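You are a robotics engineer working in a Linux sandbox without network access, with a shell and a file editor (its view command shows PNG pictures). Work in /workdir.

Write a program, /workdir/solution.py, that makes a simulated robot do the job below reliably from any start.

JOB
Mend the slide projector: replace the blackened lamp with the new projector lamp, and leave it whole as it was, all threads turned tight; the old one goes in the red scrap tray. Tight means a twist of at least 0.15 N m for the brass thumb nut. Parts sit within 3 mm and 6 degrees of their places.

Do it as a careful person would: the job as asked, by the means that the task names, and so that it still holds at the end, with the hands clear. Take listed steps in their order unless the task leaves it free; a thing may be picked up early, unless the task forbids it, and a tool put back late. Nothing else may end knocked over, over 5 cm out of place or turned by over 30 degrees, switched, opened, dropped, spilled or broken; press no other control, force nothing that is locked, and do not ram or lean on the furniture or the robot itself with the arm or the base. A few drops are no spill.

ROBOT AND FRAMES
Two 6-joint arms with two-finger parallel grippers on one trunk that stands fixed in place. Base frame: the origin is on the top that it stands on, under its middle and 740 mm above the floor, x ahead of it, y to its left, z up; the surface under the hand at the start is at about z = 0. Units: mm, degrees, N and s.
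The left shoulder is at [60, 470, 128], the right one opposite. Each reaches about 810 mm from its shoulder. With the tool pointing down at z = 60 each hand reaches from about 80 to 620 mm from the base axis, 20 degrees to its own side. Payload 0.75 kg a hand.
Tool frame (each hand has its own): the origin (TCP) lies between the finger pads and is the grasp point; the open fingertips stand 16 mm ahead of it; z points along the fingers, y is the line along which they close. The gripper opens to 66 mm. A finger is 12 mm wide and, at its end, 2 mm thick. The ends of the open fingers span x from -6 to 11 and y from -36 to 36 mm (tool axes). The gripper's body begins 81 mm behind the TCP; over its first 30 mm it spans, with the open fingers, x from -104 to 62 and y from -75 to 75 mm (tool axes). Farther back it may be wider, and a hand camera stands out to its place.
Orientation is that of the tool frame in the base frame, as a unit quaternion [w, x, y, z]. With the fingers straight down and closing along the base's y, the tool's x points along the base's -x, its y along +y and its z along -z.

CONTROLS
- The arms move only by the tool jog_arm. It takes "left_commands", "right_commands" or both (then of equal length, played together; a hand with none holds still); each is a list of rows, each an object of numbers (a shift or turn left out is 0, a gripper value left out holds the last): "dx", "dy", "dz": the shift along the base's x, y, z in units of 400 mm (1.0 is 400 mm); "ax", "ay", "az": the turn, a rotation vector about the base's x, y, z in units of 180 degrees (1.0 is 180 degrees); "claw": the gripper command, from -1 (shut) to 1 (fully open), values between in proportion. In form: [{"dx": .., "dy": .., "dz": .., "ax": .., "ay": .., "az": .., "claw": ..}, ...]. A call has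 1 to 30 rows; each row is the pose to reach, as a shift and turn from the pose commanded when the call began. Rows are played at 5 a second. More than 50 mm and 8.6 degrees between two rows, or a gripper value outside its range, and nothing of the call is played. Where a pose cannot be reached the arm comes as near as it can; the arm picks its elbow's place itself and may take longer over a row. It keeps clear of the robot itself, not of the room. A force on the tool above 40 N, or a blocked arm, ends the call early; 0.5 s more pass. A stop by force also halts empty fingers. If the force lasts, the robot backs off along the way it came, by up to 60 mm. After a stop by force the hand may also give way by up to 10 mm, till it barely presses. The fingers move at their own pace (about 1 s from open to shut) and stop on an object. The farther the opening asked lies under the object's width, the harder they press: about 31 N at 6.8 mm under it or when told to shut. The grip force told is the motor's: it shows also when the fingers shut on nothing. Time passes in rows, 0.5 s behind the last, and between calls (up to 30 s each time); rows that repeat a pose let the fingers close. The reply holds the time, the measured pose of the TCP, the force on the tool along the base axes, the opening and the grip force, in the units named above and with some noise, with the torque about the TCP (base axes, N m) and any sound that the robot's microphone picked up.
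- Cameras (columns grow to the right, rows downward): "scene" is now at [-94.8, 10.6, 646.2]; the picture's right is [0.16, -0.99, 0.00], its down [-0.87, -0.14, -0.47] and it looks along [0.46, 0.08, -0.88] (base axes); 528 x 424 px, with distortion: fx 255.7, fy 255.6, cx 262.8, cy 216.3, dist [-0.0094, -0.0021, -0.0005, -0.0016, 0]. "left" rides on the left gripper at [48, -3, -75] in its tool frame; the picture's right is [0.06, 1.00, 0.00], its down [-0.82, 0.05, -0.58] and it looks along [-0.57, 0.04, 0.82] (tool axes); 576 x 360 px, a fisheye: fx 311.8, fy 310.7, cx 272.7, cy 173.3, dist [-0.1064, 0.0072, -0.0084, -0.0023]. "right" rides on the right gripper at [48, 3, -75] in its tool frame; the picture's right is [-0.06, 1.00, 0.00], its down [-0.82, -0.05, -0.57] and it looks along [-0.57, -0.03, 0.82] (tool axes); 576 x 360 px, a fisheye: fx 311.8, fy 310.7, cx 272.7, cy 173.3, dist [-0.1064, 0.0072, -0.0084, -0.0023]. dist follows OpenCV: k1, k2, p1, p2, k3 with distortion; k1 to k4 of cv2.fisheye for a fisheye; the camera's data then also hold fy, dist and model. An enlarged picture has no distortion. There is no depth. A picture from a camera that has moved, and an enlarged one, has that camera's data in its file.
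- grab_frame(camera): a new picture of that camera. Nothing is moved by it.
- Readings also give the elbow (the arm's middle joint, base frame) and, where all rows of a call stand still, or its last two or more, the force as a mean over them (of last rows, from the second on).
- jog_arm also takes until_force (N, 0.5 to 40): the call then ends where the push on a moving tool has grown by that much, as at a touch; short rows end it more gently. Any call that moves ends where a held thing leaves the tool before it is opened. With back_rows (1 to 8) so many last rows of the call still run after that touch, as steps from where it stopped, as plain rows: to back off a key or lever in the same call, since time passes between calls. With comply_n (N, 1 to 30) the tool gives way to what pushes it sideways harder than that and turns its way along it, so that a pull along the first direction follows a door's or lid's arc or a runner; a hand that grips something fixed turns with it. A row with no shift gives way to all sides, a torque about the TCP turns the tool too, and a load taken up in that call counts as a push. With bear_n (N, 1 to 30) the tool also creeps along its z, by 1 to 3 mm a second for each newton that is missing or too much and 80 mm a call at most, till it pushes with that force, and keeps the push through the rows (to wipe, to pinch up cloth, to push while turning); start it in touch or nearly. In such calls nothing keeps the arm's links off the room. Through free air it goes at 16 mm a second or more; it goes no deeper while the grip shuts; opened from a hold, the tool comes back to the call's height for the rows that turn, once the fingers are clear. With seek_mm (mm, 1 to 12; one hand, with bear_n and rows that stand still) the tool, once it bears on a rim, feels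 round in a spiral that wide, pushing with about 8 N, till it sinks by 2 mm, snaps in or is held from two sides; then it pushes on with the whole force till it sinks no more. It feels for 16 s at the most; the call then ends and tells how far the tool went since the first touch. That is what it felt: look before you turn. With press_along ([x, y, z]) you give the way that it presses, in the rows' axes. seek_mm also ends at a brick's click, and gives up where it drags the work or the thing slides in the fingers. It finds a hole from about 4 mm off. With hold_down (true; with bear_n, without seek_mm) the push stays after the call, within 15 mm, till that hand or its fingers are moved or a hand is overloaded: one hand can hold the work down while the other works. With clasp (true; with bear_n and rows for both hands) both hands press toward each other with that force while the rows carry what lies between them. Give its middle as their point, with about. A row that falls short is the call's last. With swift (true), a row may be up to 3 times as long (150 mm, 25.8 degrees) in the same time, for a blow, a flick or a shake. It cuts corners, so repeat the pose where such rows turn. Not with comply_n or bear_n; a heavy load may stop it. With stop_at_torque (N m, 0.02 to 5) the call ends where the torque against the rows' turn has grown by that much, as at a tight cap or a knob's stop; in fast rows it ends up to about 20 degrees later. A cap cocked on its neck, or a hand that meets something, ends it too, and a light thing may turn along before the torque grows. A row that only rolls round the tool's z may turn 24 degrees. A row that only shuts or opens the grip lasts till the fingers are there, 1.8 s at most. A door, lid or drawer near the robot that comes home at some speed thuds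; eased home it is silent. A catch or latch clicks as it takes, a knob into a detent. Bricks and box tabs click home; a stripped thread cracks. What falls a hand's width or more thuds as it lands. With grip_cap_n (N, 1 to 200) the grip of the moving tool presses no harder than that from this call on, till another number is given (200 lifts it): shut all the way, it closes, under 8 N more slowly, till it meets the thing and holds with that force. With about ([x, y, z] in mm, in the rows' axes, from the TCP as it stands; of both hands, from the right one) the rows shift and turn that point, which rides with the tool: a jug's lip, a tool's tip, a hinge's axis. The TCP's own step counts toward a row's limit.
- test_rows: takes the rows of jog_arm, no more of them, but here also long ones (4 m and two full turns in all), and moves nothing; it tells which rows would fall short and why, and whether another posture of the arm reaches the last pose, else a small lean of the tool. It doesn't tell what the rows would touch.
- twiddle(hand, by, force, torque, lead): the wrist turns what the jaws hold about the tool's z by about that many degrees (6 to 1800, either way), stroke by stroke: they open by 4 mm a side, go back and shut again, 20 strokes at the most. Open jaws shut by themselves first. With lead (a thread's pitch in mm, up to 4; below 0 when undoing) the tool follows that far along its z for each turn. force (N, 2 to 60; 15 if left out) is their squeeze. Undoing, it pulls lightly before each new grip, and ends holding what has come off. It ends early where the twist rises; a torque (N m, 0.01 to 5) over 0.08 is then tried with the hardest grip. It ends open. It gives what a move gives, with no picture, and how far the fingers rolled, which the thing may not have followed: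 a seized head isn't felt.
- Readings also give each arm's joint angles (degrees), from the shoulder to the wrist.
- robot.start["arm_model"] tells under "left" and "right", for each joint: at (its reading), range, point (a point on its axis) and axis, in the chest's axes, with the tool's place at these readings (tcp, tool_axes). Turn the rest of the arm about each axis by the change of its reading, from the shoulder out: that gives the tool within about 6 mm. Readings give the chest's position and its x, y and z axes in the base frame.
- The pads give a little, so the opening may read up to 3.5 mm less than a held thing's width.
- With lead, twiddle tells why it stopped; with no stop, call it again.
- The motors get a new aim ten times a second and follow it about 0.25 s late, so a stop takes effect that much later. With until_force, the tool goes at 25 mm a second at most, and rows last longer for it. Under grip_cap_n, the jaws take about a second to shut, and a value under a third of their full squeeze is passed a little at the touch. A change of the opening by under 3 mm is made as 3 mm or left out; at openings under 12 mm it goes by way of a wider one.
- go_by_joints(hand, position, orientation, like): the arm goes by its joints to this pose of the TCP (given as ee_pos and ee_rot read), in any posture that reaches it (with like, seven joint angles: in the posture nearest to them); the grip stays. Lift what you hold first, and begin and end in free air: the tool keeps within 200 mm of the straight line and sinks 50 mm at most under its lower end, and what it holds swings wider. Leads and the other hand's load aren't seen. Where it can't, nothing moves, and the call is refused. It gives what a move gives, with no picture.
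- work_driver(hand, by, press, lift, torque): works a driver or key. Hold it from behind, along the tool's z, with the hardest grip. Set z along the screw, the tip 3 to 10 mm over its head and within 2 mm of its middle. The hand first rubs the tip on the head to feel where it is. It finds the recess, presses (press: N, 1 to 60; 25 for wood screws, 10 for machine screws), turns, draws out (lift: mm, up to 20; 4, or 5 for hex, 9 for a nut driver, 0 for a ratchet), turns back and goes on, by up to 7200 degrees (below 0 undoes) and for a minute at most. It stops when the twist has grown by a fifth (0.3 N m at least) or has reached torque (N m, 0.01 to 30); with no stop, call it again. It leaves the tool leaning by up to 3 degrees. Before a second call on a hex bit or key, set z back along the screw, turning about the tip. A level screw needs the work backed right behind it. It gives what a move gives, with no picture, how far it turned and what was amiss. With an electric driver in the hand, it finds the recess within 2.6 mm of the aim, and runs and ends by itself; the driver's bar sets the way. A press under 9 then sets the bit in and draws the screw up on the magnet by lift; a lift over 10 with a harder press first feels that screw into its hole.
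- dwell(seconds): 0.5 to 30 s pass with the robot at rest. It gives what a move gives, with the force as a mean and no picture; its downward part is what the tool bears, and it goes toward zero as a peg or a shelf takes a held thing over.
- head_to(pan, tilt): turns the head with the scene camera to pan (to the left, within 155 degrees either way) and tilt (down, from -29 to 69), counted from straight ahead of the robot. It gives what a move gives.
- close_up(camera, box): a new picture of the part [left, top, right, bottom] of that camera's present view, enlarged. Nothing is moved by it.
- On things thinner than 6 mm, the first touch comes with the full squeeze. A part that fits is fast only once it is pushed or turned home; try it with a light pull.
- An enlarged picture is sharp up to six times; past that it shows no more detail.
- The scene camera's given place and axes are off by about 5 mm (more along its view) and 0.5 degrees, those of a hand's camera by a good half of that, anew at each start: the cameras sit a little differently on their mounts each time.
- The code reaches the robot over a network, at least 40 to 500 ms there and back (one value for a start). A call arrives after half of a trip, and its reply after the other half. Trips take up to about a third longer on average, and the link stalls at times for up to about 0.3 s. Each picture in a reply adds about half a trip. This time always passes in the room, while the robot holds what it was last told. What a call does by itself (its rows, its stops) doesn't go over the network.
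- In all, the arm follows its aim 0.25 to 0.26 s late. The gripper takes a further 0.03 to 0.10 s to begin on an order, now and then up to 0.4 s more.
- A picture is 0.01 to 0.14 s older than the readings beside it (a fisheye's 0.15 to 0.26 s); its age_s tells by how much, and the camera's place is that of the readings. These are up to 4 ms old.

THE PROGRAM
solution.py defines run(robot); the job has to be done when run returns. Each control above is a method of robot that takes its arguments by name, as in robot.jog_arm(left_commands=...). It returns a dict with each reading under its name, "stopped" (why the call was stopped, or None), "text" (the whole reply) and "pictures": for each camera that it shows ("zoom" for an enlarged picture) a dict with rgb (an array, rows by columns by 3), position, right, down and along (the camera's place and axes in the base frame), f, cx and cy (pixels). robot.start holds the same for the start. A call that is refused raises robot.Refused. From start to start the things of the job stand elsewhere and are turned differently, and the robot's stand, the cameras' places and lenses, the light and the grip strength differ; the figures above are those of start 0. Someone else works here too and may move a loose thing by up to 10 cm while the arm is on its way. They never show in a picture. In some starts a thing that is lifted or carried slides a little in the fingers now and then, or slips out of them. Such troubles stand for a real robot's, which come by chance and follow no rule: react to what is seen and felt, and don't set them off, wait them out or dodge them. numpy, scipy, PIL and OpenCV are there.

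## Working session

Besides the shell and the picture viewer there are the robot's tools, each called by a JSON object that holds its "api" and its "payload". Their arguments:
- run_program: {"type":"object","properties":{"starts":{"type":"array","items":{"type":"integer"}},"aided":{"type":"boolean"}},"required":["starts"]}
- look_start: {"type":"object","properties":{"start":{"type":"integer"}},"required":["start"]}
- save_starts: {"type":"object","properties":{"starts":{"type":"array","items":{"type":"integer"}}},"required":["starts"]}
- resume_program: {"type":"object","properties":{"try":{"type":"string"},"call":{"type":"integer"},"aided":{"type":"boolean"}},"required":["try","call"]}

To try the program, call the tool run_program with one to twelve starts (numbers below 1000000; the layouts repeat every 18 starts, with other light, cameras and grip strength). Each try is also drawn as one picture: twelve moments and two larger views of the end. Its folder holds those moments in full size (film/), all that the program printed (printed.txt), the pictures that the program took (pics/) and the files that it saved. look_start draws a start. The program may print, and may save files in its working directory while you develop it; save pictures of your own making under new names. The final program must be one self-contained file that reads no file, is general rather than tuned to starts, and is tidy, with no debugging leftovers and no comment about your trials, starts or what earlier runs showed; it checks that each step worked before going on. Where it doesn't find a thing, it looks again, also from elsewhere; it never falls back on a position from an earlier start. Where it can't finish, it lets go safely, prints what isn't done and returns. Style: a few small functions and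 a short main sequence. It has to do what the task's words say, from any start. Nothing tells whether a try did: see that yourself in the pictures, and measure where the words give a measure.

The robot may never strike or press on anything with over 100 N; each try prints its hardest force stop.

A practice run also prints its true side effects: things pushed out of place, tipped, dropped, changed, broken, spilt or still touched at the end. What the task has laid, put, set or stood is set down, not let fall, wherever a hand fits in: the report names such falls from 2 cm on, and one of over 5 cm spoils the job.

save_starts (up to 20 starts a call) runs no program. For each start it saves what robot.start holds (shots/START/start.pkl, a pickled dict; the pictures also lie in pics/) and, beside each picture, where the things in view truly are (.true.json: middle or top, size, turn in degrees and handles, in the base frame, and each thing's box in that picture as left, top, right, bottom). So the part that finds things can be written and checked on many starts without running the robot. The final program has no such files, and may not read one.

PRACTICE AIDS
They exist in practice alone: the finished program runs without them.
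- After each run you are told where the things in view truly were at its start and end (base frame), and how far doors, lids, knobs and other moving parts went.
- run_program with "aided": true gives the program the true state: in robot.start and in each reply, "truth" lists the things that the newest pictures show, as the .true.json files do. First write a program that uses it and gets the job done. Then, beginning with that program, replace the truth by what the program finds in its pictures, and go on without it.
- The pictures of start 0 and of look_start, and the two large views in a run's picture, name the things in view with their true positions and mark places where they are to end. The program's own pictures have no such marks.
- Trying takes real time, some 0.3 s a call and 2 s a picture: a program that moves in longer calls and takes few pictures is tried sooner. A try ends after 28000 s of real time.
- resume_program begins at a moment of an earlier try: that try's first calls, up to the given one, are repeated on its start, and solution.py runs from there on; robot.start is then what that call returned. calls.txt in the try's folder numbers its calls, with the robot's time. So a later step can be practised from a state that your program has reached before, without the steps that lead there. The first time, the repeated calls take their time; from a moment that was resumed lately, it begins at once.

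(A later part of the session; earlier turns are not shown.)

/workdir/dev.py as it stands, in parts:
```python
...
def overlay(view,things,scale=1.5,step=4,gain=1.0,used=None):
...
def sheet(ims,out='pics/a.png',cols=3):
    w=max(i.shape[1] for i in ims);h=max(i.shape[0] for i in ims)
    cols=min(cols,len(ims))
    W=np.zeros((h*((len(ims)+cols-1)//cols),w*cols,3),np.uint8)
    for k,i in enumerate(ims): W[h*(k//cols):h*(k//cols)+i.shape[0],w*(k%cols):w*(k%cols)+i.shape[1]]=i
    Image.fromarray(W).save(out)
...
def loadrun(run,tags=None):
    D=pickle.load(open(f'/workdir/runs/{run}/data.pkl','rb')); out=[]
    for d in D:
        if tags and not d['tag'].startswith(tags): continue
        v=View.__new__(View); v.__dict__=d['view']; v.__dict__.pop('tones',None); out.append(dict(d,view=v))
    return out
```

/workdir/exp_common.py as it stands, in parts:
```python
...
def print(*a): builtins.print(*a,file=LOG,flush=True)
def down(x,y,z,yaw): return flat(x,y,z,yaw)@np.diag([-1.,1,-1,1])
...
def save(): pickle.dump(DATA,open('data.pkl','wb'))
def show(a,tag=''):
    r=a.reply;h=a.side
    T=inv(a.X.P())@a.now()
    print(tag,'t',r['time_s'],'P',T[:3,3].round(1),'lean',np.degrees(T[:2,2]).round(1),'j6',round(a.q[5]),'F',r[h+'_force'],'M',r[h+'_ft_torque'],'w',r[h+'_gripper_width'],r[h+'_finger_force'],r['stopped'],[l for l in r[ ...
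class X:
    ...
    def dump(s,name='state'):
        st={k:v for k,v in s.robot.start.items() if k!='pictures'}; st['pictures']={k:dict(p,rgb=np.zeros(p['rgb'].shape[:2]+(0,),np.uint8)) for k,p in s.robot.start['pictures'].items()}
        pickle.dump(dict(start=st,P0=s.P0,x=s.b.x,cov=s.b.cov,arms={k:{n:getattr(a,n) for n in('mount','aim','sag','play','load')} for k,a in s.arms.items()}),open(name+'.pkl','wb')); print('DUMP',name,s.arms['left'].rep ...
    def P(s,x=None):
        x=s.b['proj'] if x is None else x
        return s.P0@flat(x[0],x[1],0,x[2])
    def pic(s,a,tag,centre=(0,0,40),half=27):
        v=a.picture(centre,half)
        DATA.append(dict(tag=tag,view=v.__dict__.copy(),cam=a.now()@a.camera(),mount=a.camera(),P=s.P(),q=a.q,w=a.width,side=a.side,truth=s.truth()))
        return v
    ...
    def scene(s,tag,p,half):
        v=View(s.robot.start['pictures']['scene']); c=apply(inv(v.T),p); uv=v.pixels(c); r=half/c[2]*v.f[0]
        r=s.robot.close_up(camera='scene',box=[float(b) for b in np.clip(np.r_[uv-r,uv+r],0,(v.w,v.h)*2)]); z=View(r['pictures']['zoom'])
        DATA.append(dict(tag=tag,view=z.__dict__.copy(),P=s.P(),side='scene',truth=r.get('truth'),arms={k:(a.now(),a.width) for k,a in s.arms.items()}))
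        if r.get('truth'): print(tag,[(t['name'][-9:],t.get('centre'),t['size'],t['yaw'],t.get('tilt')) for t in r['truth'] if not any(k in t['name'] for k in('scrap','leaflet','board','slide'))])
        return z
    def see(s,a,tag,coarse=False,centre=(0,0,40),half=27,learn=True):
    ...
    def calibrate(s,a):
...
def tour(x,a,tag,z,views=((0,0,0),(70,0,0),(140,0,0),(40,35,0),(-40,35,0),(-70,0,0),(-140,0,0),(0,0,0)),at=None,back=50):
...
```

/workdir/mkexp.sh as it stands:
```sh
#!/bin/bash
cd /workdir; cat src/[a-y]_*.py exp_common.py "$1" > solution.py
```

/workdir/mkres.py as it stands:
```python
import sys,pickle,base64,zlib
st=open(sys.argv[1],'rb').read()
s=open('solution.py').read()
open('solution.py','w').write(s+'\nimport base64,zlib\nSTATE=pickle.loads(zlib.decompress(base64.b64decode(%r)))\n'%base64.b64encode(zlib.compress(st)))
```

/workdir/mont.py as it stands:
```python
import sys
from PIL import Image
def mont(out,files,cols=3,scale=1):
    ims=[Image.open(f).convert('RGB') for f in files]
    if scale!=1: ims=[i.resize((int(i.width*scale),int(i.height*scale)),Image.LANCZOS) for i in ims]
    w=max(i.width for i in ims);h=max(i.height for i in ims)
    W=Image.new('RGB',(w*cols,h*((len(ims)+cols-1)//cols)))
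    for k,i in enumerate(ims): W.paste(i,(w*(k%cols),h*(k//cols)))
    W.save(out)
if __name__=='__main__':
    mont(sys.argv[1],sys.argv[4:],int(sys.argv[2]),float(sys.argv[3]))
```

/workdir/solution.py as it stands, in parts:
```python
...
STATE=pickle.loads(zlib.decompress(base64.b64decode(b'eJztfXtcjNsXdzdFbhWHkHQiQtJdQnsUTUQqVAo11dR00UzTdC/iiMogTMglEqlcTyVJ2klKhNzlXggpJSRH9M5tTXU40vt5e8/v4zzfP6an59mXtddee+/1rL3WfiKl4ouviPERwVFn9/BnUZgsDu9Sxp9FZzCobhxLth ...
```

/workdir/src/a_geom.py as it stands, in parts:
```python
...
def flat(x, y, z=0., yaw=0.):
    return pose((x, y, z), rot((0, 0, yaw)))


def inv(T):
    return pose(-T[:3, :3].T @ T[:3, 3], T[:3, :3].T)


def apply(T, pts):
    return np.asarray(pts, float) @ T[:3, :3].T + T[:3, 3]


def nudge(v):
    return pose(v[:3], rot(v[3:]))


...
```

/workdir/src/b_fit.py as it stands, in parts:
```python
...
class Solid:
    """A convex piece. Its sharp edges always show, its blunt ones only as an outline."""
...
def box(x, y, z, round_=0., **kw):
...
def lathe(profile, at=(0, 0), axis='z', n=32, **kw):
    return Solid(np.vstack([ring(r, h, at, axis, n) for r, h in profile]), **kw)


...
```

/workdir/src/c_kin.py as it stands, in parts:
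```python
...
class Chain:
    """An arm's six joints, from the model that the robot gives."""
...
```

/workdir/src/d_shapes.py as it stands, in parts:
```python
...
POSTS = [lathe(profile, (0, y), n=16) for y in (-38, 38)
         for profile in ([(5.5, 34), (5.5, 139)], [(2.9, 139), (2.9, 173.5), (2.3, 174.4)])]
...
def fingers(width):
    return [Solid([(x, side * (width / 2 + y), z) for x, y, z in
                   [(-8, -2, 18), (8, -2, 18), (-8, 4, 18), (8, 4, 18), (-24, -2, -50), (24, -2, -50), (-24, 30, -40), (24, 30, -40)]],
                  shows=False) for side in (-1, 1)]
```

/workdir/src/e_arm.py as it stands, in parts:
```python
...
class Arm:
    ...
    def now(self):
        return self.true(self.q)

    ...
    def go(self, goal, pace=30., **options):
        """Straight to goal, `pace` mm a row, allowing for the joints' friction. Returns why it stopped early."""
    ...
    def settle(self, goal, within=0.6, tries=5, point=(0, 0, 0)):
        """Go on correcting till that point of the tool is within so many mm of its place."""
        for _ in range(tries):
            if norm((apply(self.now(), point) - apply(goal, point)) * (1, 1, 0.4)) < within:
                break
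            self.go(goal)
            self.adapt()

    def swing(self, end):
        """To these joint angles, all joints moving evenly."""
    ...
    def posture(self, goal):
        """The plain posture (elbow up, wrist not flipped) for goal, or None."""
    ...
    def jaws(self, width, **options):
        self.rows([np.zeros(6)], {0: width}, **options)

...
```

View /workdir/pics/a.png

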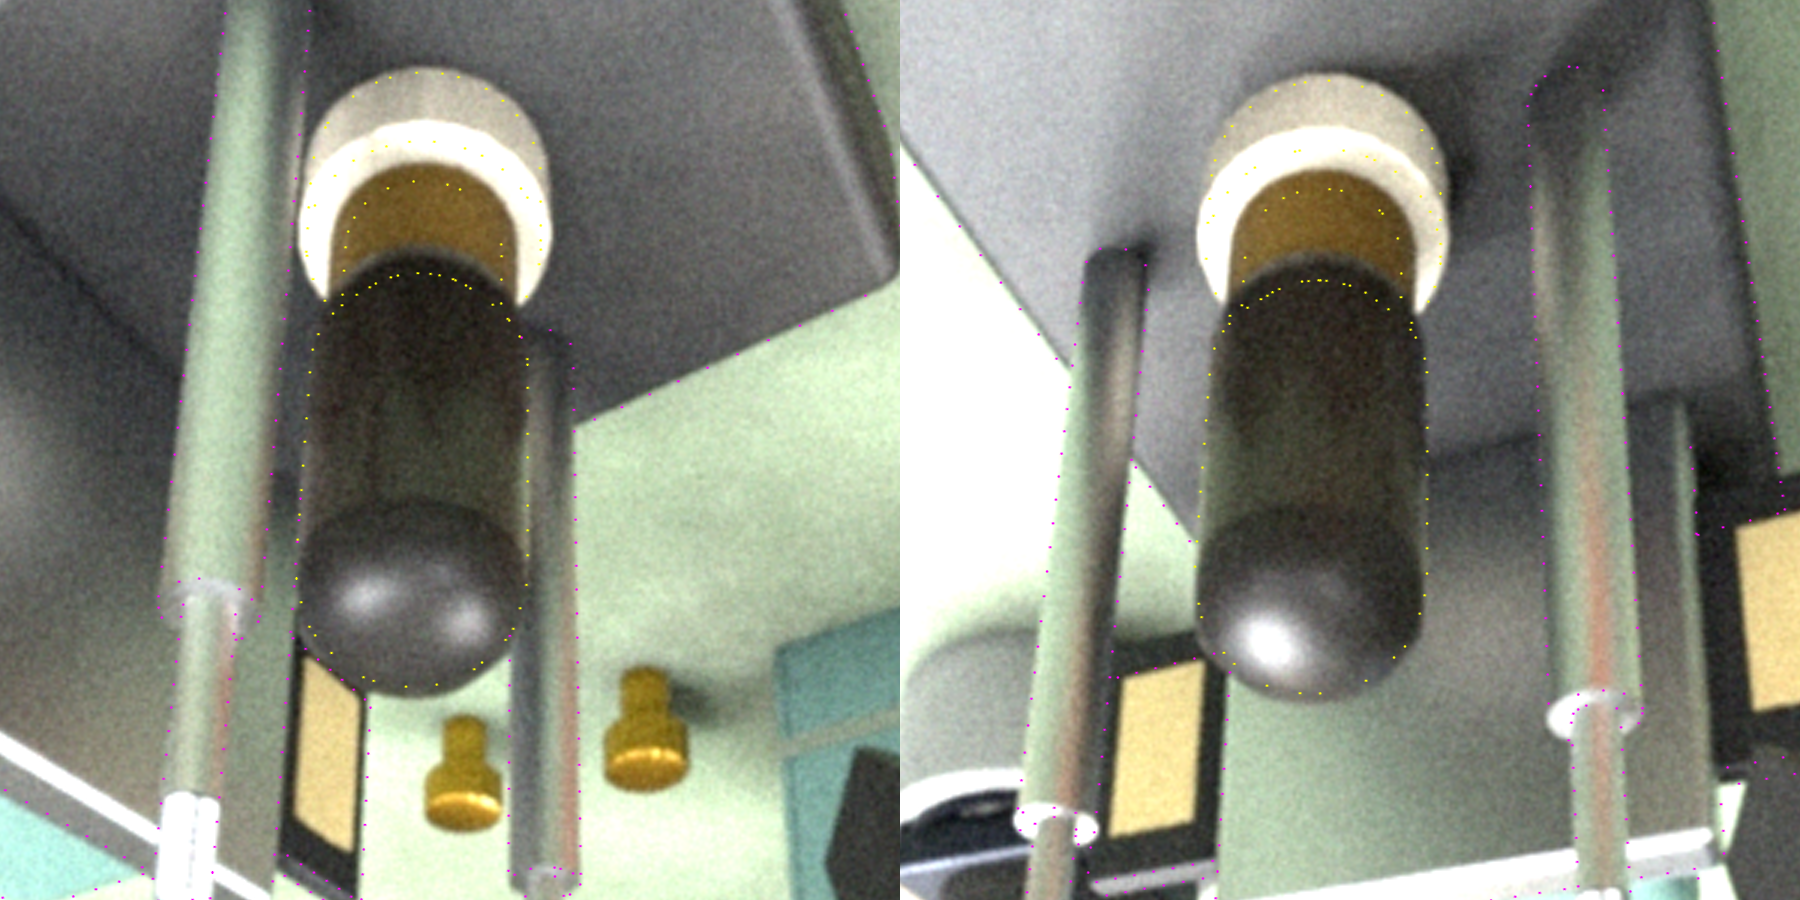

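```bash
cd /workdir && python3 - <<'E'
s=open('src/d_shapes.py').read()
s=s.replace("NUT = [","""SOCKET = [lathe([(19, 34), (19, 44.5)])]
LAMP = [lathe([(14, 9), (14, 26)]), lathe([(14, 26), (16, 32), (16, 73), (14.8, 78.4), (11.3, 83), (6.2, 86), (1.4, 87)])]
NUT = [""")
open('src/d_shapes.py','w').write(s)
E
cat > e9.py <<'E'
def run(robot):
    x=X(robot,STATE); a=x.arms['left']; x.on=x.on[:1]+[(POSTS+SOCKET,np.eye(4)),(LAMP,flat(0,0,36))]
    try:
        a.jaws(46)
        a.settle(x.P()@down(0,0,180,90)); x.see(a,'c')
        a.settle(x.P()@down(0,0,145,90)); x.see(a,'c')
        a.go(x.P()@down(0,0,114,90),pace=6); a.settle(x.P()@down(0,0,114,90)); x.see(a,'c'); show(a,'at')
        a.jaws(0,grip_cap_n=20); show(a,'grip'); x.pic(a,'ogrip'); x.dump('ogrip')
        for z in (117,120,124,128,134,150,200,280):
            a.go(x.P()@down(0,0,z,90),pace=5); show(a,'lift'); x.pic(a,'oup')
        x.scene('oup',apply(x.P(),(0,0,220)),70)
        x.scene('oup',apply(x.P(),(0,0,45)),40)
        x.on.pop()
        x.dump('oup')
        a.go(x.P()@down(0,25,280,90)); x.see(a,'sock',centre=(-25,0,235),half=10,learn=False)
    finally: save()
E
./mkexp.sh e9.py; python3 mkres.py runs/012_start0/old.pkl; tail -1 runs/012_start0/calls.txt
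```

```text
261 414.4 s close_up
```

{"api": "resume_program", "payload": {"try": "012_start0", "call": 261, "aided": true}}

```text
start 0: the program ran to its end; ended at 456 s after 38 calls; force stops 0; side effects: pj blown is still touched; picture: runs/013_start0/film.png
truly, at the start (base frame, mm): slide projector middle [149.0, 99.0, 87.0], turned -87.0 degrees; lamp hood middle [146.0, 164.0, 107.0], turned -87.0 degrees; new projector lamp middle [234.0, -230.0, 24.0], turned -48.0 degrees; brass thumb nut middle [108.0, 163.0, 178.0], turned -87.0 degrees; brass thumb nut middle [184.0, 166.0, 178.0], turned -87.0 degrees; scrap top [260.0, 330.0, 4.0], turned -104.0 degrees; projector leaflet middle [563.0, 394.0, 133.0], turned -96.0 degrees; red scrap tray middle [260.0, 330.0, 15.0], turned -104.0 degrees; spare lamp parts board middle [268.0, -240.0, 11.0], turned -69.0 degrees
truly, at the end (base frame, mm): slide projector middle [150.0, 98.0, 87.0], turned -87.0 degrees; lamp chimney middle [217.0, 479.0, 50.0], turned -90.0 degrees; copper heat baffle middle [331.0, 487.0, 9.0], turned 0.0 degrees; lamp hood middle [385.0, 213.0, 73.0], turned -87.0 degrees; new projector lamp middle [234.0, -230.0, 24.0], turned -48.0 degrees; brass thumb nut middle [328.0, 71.0, 16.0], turned -139.0 degrees; brass thumb nut middle [331.0, 128.0, 16.0], turned -152.0 degrees; blackened lamp middle [173.0, 167.0, 243.0], turned -93.0 degrees; scrap top [260.0, 330.0, 4.0], turned -104.0 degrees; red scrap tray middle [260.0, 330.0, 15.0], turned -104.0 degrees; spare lamp parts board middle [268.0, -240.0, 11.0], turned -69.0 degrees
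truly, parts that move: toaster browning dial turns from 0 (shut) to 250 (open) degrees: 100 at the start, 100 to 100 on the way, 100 at the end
```

```bash
cd /workdir && cat runs/013_start0/log.txt | cut -c1-200; python3 - <<'E'
from dev import *
D=loadrun('013_start0')
print([d['tag'] for d in D])
sheet([np.clip(D[i]['view'].rgb*1.4,0,255).astype(np.uint8) for i in (3,9,11,12,13,14)],'pics/a.png',3)
E
```

```text
c seen [-0.15  0.43 -1.28 -0.09 -0.04 -0.06] 0.75
c seen [-0.26  0.16  0.   -0.   -0.    0.02] 0.77
c seen [ 0.03  0.22 -0.39  0.03 -0.11 -0.04] 0.76
at t 432.4 P [ -0.4   0.6 114.2] lean [0. 0.] j6 78 F [-0.3, -0.6, 2.2] M [0.03, 0.01, -0.02] w 45.3 0.0 None []
grip t 434.6 P [ -0.1   0.1 112.6] lean [0.2 0. ] j6 78 F [0.0, -0.5, 0.0] M [-0.18, -0.06, 0.05] w 30.9 18.2 None []
DUMP ogrip 434.6 417.2
lift t 436.1 P [ -0.3  -0.1 115.9] lean [-0.  -0.1] j6 78 F [0.0, 0.0, -4.5] M [-0.1, -0.04, 0.04] w 30.9 18.1 None ['heard: pop']
lift t 437.7 P [ -0.1   0.1 118. ] lean [-0.1  0. ] j6 78 F [1.2, -0.3, -2.9] M [-0.17, -0.01, -0.03] w 30.9 17.7 None []
lift t 439.4 P [ -0.8  -0.6 121.4] lean [-0.3 -0. ] j6 78 F [0.4, 1.5, -4.2] M [-0.05, -0.04, 0.01] w 30.9 18.5 None []
lift t 441.1 P [ -0.5   0.1 125.6] lean [-0.3 -0.1] j6 78 F [0.5, -0.6, -3.1] M [-0.03, -0.03, -0.02] w 30.9 18.3 None []
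lift t 442.8 P [  0.3   0.1 131.3] lean [-0.3 -0.2] j6 78 F [0.2, -0.2, -4.4] M [-0.02, -0.04, -0.05] w 30.9 18.0 None []
lift t 445.0 P [  0.1  -0.3 147.2] lean [-0.3 -0.2] j6 78 F [-0.2, 0.3, -3.8] M [-0.04, -0.02, 0.03] w 30.9 17.4 None []
lift t 448.5 P [  0.   -0.7 197.6] lean [-0.6  0. ] j6 78 F [0.8, 0.4, -3.2] M [-0.07, 0.01, -0.05] w 30.6 18.0 None []
lift t 453.2 P [ -2.9  -0.2 282.3] lean [ 0.6 -0. ] j6 78 F [-0.4, 2.8, -4.1] M [-0.04, -0.01, 0.05] w 30.6 18.2 None []
oup [('p chimney', [217.0, 479.0, 50.0], [44.0, 46.0, 100.0], -90.0, 0), ('at baffle', [331.0, 487.0, 9.0], [82.0, 94.0, 17.0], 0.0, 0), ('lamp hood', [385.0, 213.0, 73.0], [94.0, 106.0, 145.0], -87.0
oup [('p chimney', [217.0, 479.0, 50.0], [44.0, 46.0, 100.0], -90.0, 0), ('at baffle', [331.0, 487.0, 9.0], [82.0, 94.0, 17.0], 0.0, 0), ('lamp hood', [385.0, 213.0, 73.0], [94.0, 106.0, 145.0], -87.0
DUMP oup 453.2 417.2
sock seen [ 0.98 -0.83 -1.57 -0.1  -0.1  -0.06] 0.61
['c', 'c', 'c', 'ogrip', 'oup', 'oup', 'oup', 'oup', 'oup', 'oup', 'oup', 'oup', 'oup', 'oup', 'sock']
```

View /workdir/pics/a.png

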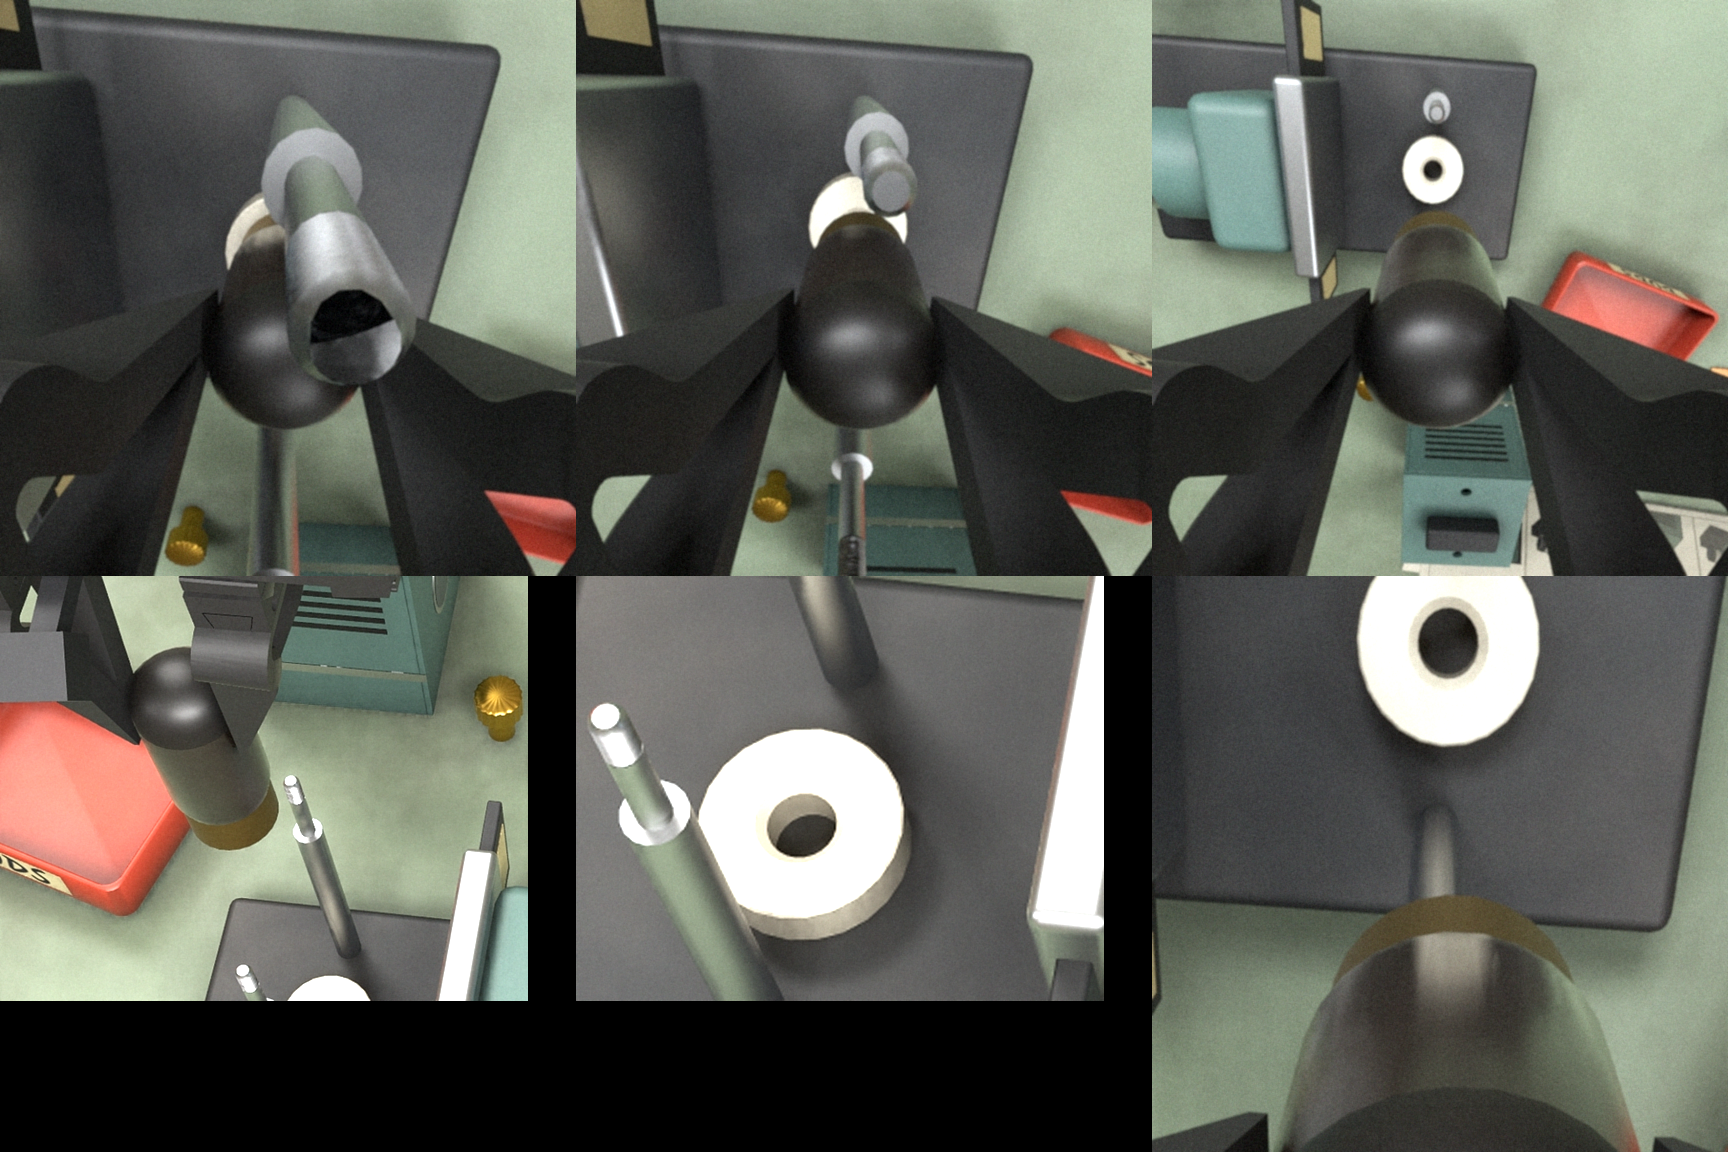

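```bash
cd /workdir; python3 mont.py pics/a.png 4 0.92 $(for i in 1 2 4 5 6 8 9 10 11 13 14 16; do echo shots/$i/pics/*scene.png; done)
```

```text
(no output)
```

View /workdir/pics/a.png

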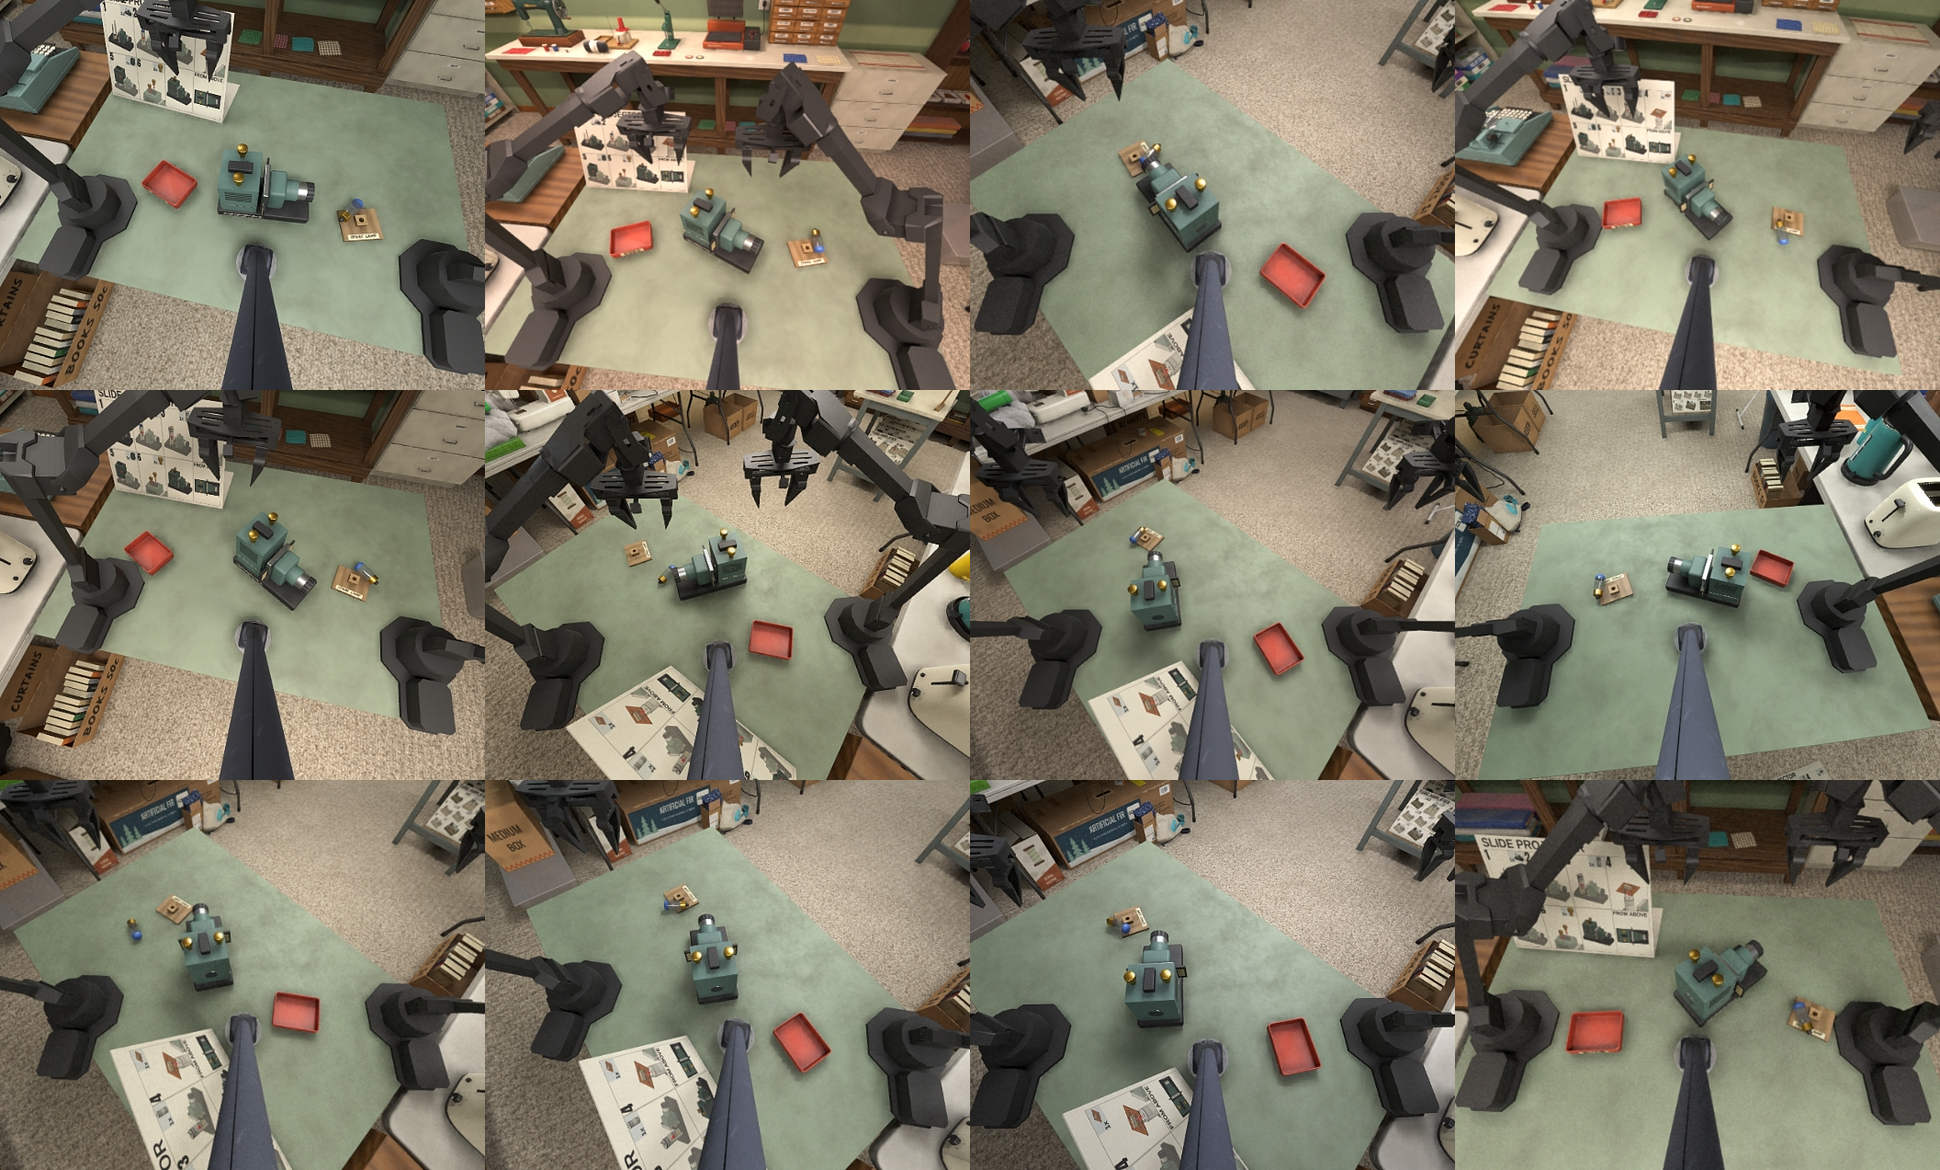

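```bash
cd /workdir && cat > e10.py <<'E'
def run(robot):
    x=X(robot); a=x.arms['left']; b=x.arms['right']
    tr={t['name']:t for t in robot.start['truth']}
    try:
        x.calibrate(a)
        x.scene('proj',apply(x.P(),(60,0,90)),170)
        t=tr['red scrap tray']; tour(x,a,'tray',30,at=flat(*t['centre'][:2]),back=130,views=((0,0,0),(70,0,0),(0,30,0),(-70,0,0)))
        a.go(down(260,300,330,0))
        for i,(yaw,tilt,roll) in enumerate([(-60,0,0),(-60,0,60),(-60,0,150),(-90,90,0),(-90,90,60),(-90,90,150),(-90,90,-60)]):
            T=down(260,20,330 if tilt else 280,yaw)@nudge([0,0,0,0,-tilt,0])@nudge([0,0,0,0,0,roll])
            q=a.posture(T)
            if q is None: print('no',i); continue
            a.swing(q); x.scene(f'hand{i}',apply(a.now(),(0,0,-80)),150)
        a.swing(a.posture(down(300,400,330,0)))
        t=tr['new projector lamp']; print(t); print(tr['spare lamp parts board'])
        tour(x,b,'new',30,at=flat(*t['centre'][:2]),back=70,views=((0,0,60),(0,0,0),(70,0,0),(140,0,0),(30,30,0),(-30,30,0),(-70,0,0),(-140,0,0)))
        b.swing(b.posture(down(400,-450,300,0)))
        x.scene('new',t['centre'],90)
        for w in (66,50,35,20,5):
            b.jaws(w); x.pic(b,'fing',(0,0,10),40)
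    finally: save()
E
./mkexp.sh e10.py
```

```text
(no output)
```

{"api": "run_program", "payload": {"starts": [0], "aided": true}}

```text
start 0: the program ran to its end; ended at 66 s after 53 calls; force stops 0; side effects: none; picture: runs/014_start0/film.png
truly, at the start (base frame, mm): slide projector middle [149.0, 99.0, 87.0], turned -87.0 degrees; lamp hood middle [146.0, 164.0, 107.0], turned -87.0 degrees; new projector lamp middle [234.0, -230.0, 24.0], turned -48.0 degrees; brass thumb nut middle [108.0, 163.0, 178.0], turned -87.0 degrees; brass thumb nut middle [184.0, 166.0, 178.0], turned -87.0 degrees; scrap top [260.0, 330.0, 4.0], turned -104.0 degrees; projector leaflet middle [563.0, 394.0, 133.0], turned -96.0 degrees; red scrap tray middle [260.0, 330.0, 15.0], turned -104.0 degrees; spare lamp parts board middle [268.0, -240.0, 11.0], turned -69.0 degrees
truly, at the end (base frame, mm): slide projector middle [149.0, 99.0, 87.0], turned -87.0 degrees; lamp hood middle [146.0, 164.0, 107.0], turned -87.0 degrees; new projector lamp middle [234.0, -230.0, 24.0], turned -48.0 degrees; brass thumb nut middle [108.0, 163.0, 178.0], turned -87.0 degrees; brass thumb nut middle [184.0, 166.0, 178.0], turned -87.0 degrees; scrap top [260.0, 330.0, 4.0], turned -104.0 degrees; red scrap tray middle [260.0, 330.0, 15.0], turned -104.0 degrees; projector leaflet middle [563.0, 394.0, 133.0], turned -96.0 degrees; spare lamp parts board middle [268.0, -240.0, 11.0], turned -69.0 degrees
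truly, parts that move: toaster browning dial turns from 0 (shut) to 250 (open) degrees: 100 at the start, 100 to 100 on the way, 100 at the end
```

```bash
cd /workdir && cat runs/014_start0/log.txt | cut -c1-330 | grep -v "^hand\|^proj"; python3 - <<'E'
from dev import *
D=loadrun('014_start0')
print([d['tag'] for d in D])
ims=[]
B=[box((-104,62),(-75,75),(-111,-81))]
for d in D:
    if d['tag'].startswith('hand'):
        T,w=d['arms']['left']; ims.append(overlay(d['view'],[(B,inv(d['view'].T)@T),([Solid(s.pts) for s in fingers(w)],inv(d['view'].T)@T)],1.2,6,1.8))
sheet(ims,'pics/a.png',3)
E
```

```text
cal0 seen [-3.06 -1.28 -5.62 -1.07 -4.45 -2.36] 0.91
cal1 seen [-0.59  1.42  2.44  0.01  0.22  0.24] 0.87
cal2 seen [-0.14 -0.23 -1.93  0.14 -0.13  0.15] 0.9
cal3 seen [-0.25 -0.32  0.23 -0.07  0.06 -0.06] 0.92
cal4 seen [-0.1  -0.11 -0.06 -0.05  0.03  0.02] 0.93
[-1.31 -0.83  0.17  4.88 -0.69 -1.29  0.02  0.31  0.15 -0.06 -0.24 -0.01  0.   -0.39 -0.01 -0.07 -0.19  0.    0.    0.    0.    0.    0.    0.   -0.48  2.69  0.66 -0.09  0.13  0.2  -1.13  1.57 -1.49
 -0.12  0.    0.02] [ 0.11  0.01 -0.03]
no 0
no 1
no 2
no 3
no 4
no 5
no 6
{'name': 'new projector lamp', 'centre': [234.0, -230.0, 24.0], 'size': [32.0, 32.0, 87.0], 'yaw': -48.0, 'tilt': 90, 'foot_top_z': [7.0, 41.0]}
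{'name': 'spare lamp parts board', 'centre': [268.0, -240.0, 11.0], 'size': [110.0, 90.0, 21.0], 'yaw': -69.0, 'tilt': 0, 'foot_top_z': [0.0, 21.0]}
new [('lamp hood', [146.0, 164.0, 107.0], [94.0, 106.0, 145.0], -87.0, 0), ('ctor lamp', [234.0, -230.0, 24.0], [32.0, 32.0, 87.0], -48.0, 90), ('thumb nut', [108.0, 163.0, 178.0], [24.0, 24.0, 32.0], -87.0, 0), ('thumb nut', [184.0, 166.0, 178.0], [24.0, 24.0, 32.0], -87.0, 0)]
['cal0', 'cal1', 'cal2', 'cal3', 'cal4', 'proj', 'tray0', 'tray1', 'tray2', 'tray3', 'new0', 'new1', 'new2', 'new3', 'new4', 'new5', 'new6', 'new7', 'new', 'fing', 'fing', 'fing', 'fing', 'fing']Traceback (most recent call last):
  File "<stdin>", line 9, in <module>
  File "/workdir/dev.py", line 30, in sheet
    w=max(i.shape[1] for i in ims);h=max(i.shape[0] for i in ims)
ValueError: max() iterable argument is empty
```

View /workdir/pics/a.png

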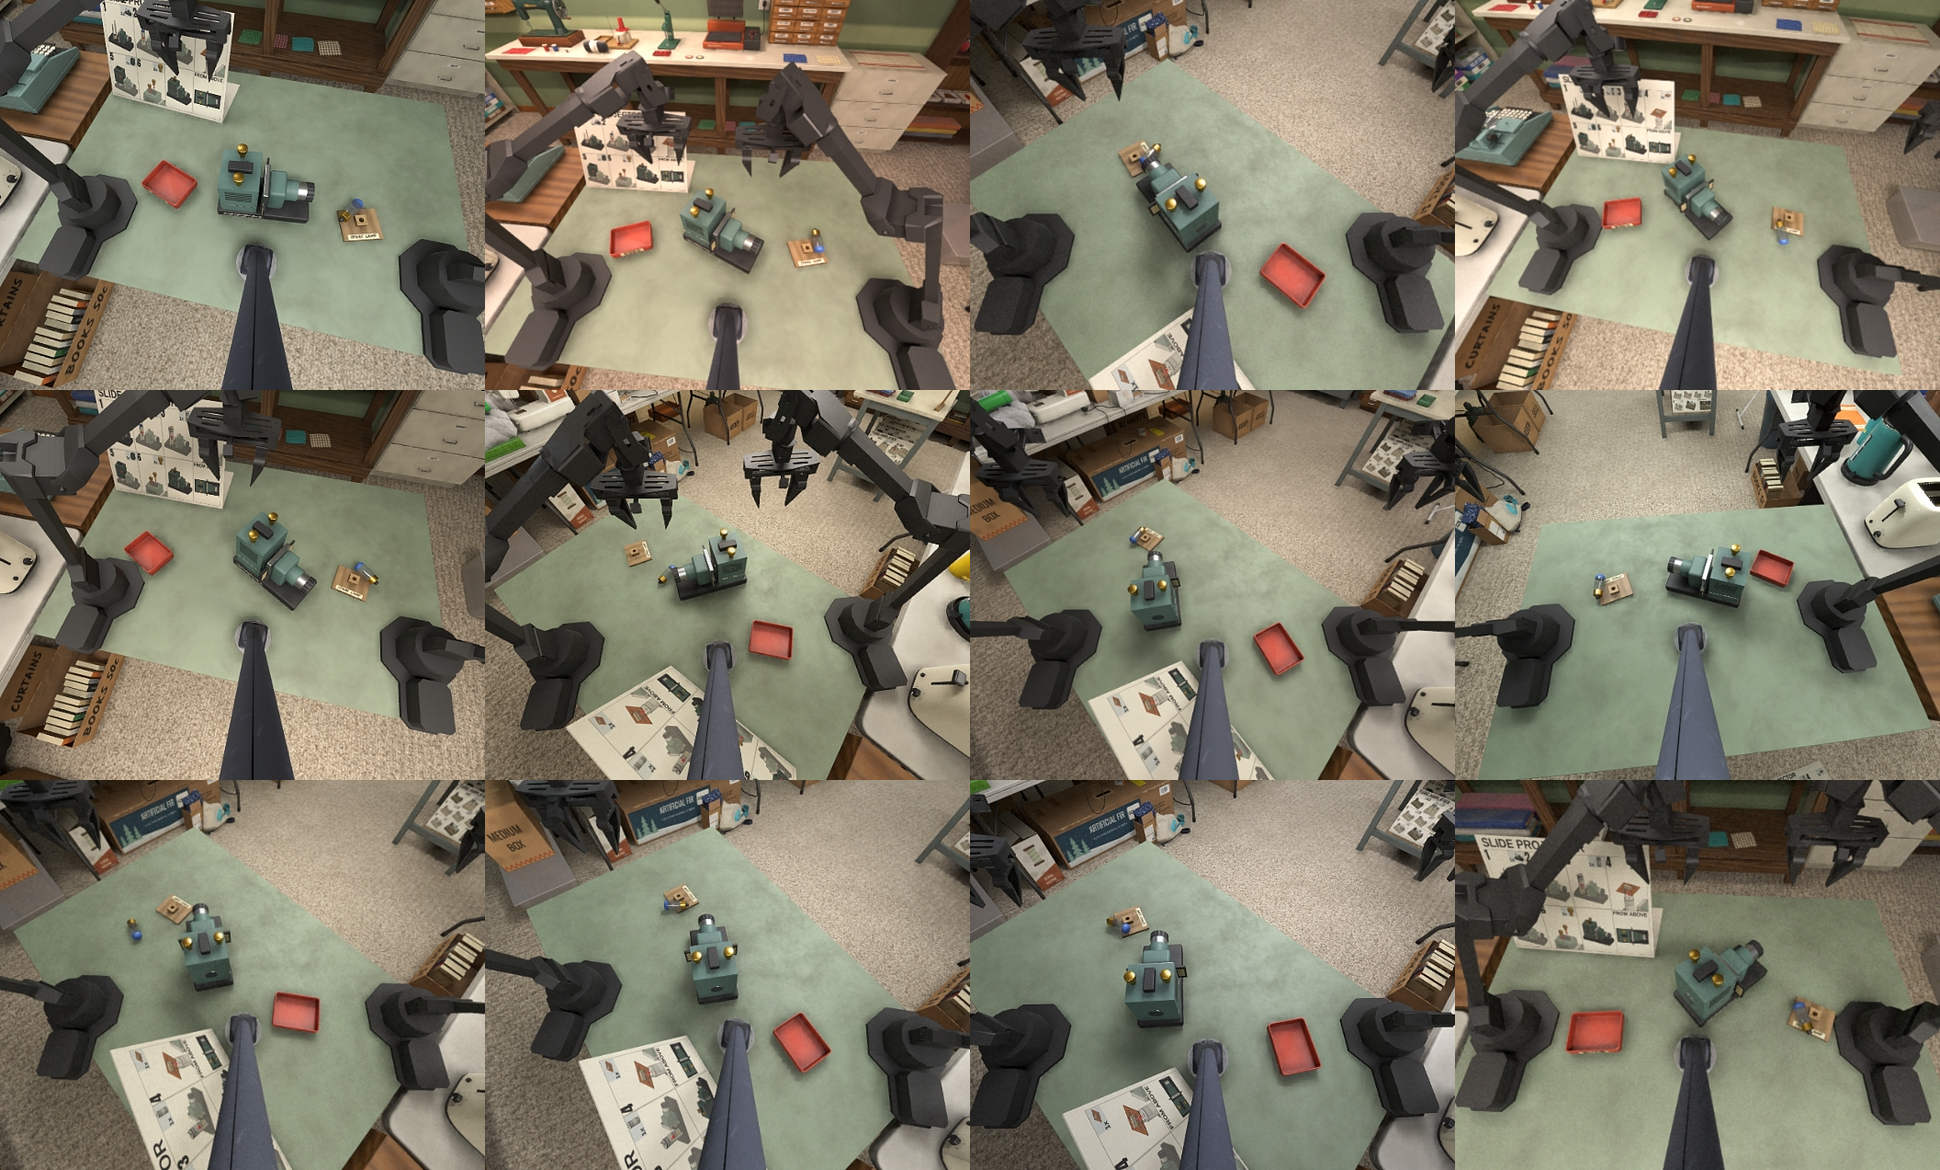

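```bash
cd /workdir && python3 - <<'E'
from dev import *
S=pickle.load(open('shots/0/start.pkl','rb'))
c=Chain(S,'left'); print(c.range,c.at,c.point,c.axis,c.tool,sep='\n')
D=loadrun('014_start0',('new','tray','fing'))
print([d['tag'] for d in D])
sheet([cv2.resize(D[i]['view'].rgb,None,fx=.75,fy=.75) for i in (0,2,4,5,6,7,8,9,12,13,15,17)],'pics/a.png',4)
E
```

```text
[[-175.  175.]
 [-104.   70.]
 [   2.  178.]
 [-175.  175.]
 [-105.  126.]
 [-175.  175.]]
[  7.4   -6.75  80.27   0.02 107.69   7.38]
[[ 60.  470.   80. ]
 [ 60.  470.  128. ]
 [ 83.7 466.9 433. ]
 [273.9 442.2 489.7]
 [368.9 429.9 518.1]
 [366.8 430.1 413.3]]
[[ 0.    0.   -1.  ]
 [ 0.13  0.99  0.  ]
 [ 0.13  0.99  0.  ]
 [-0.95  0.12 -0.28]
 [ 0.13  0.99 -0.  ]
 [ 0.02 -0.    1.  ]]
[[ -1.    -0.    -0.02 364.8 ]
 [ -0.     1.     0.   430.4 ]
 [  0.02   0.    -1.   318.4 ]
 [  0.     0.     0.     1.  ]]
['tray0', 'tray1', 'tray2', 'tray3', 'new0', 'new1', 'new2', 'new3', 'new4', 'new5', 'new6', 'new7', 'new', 'fing', 'fing', 'fing', 'fing', 'fing']
```

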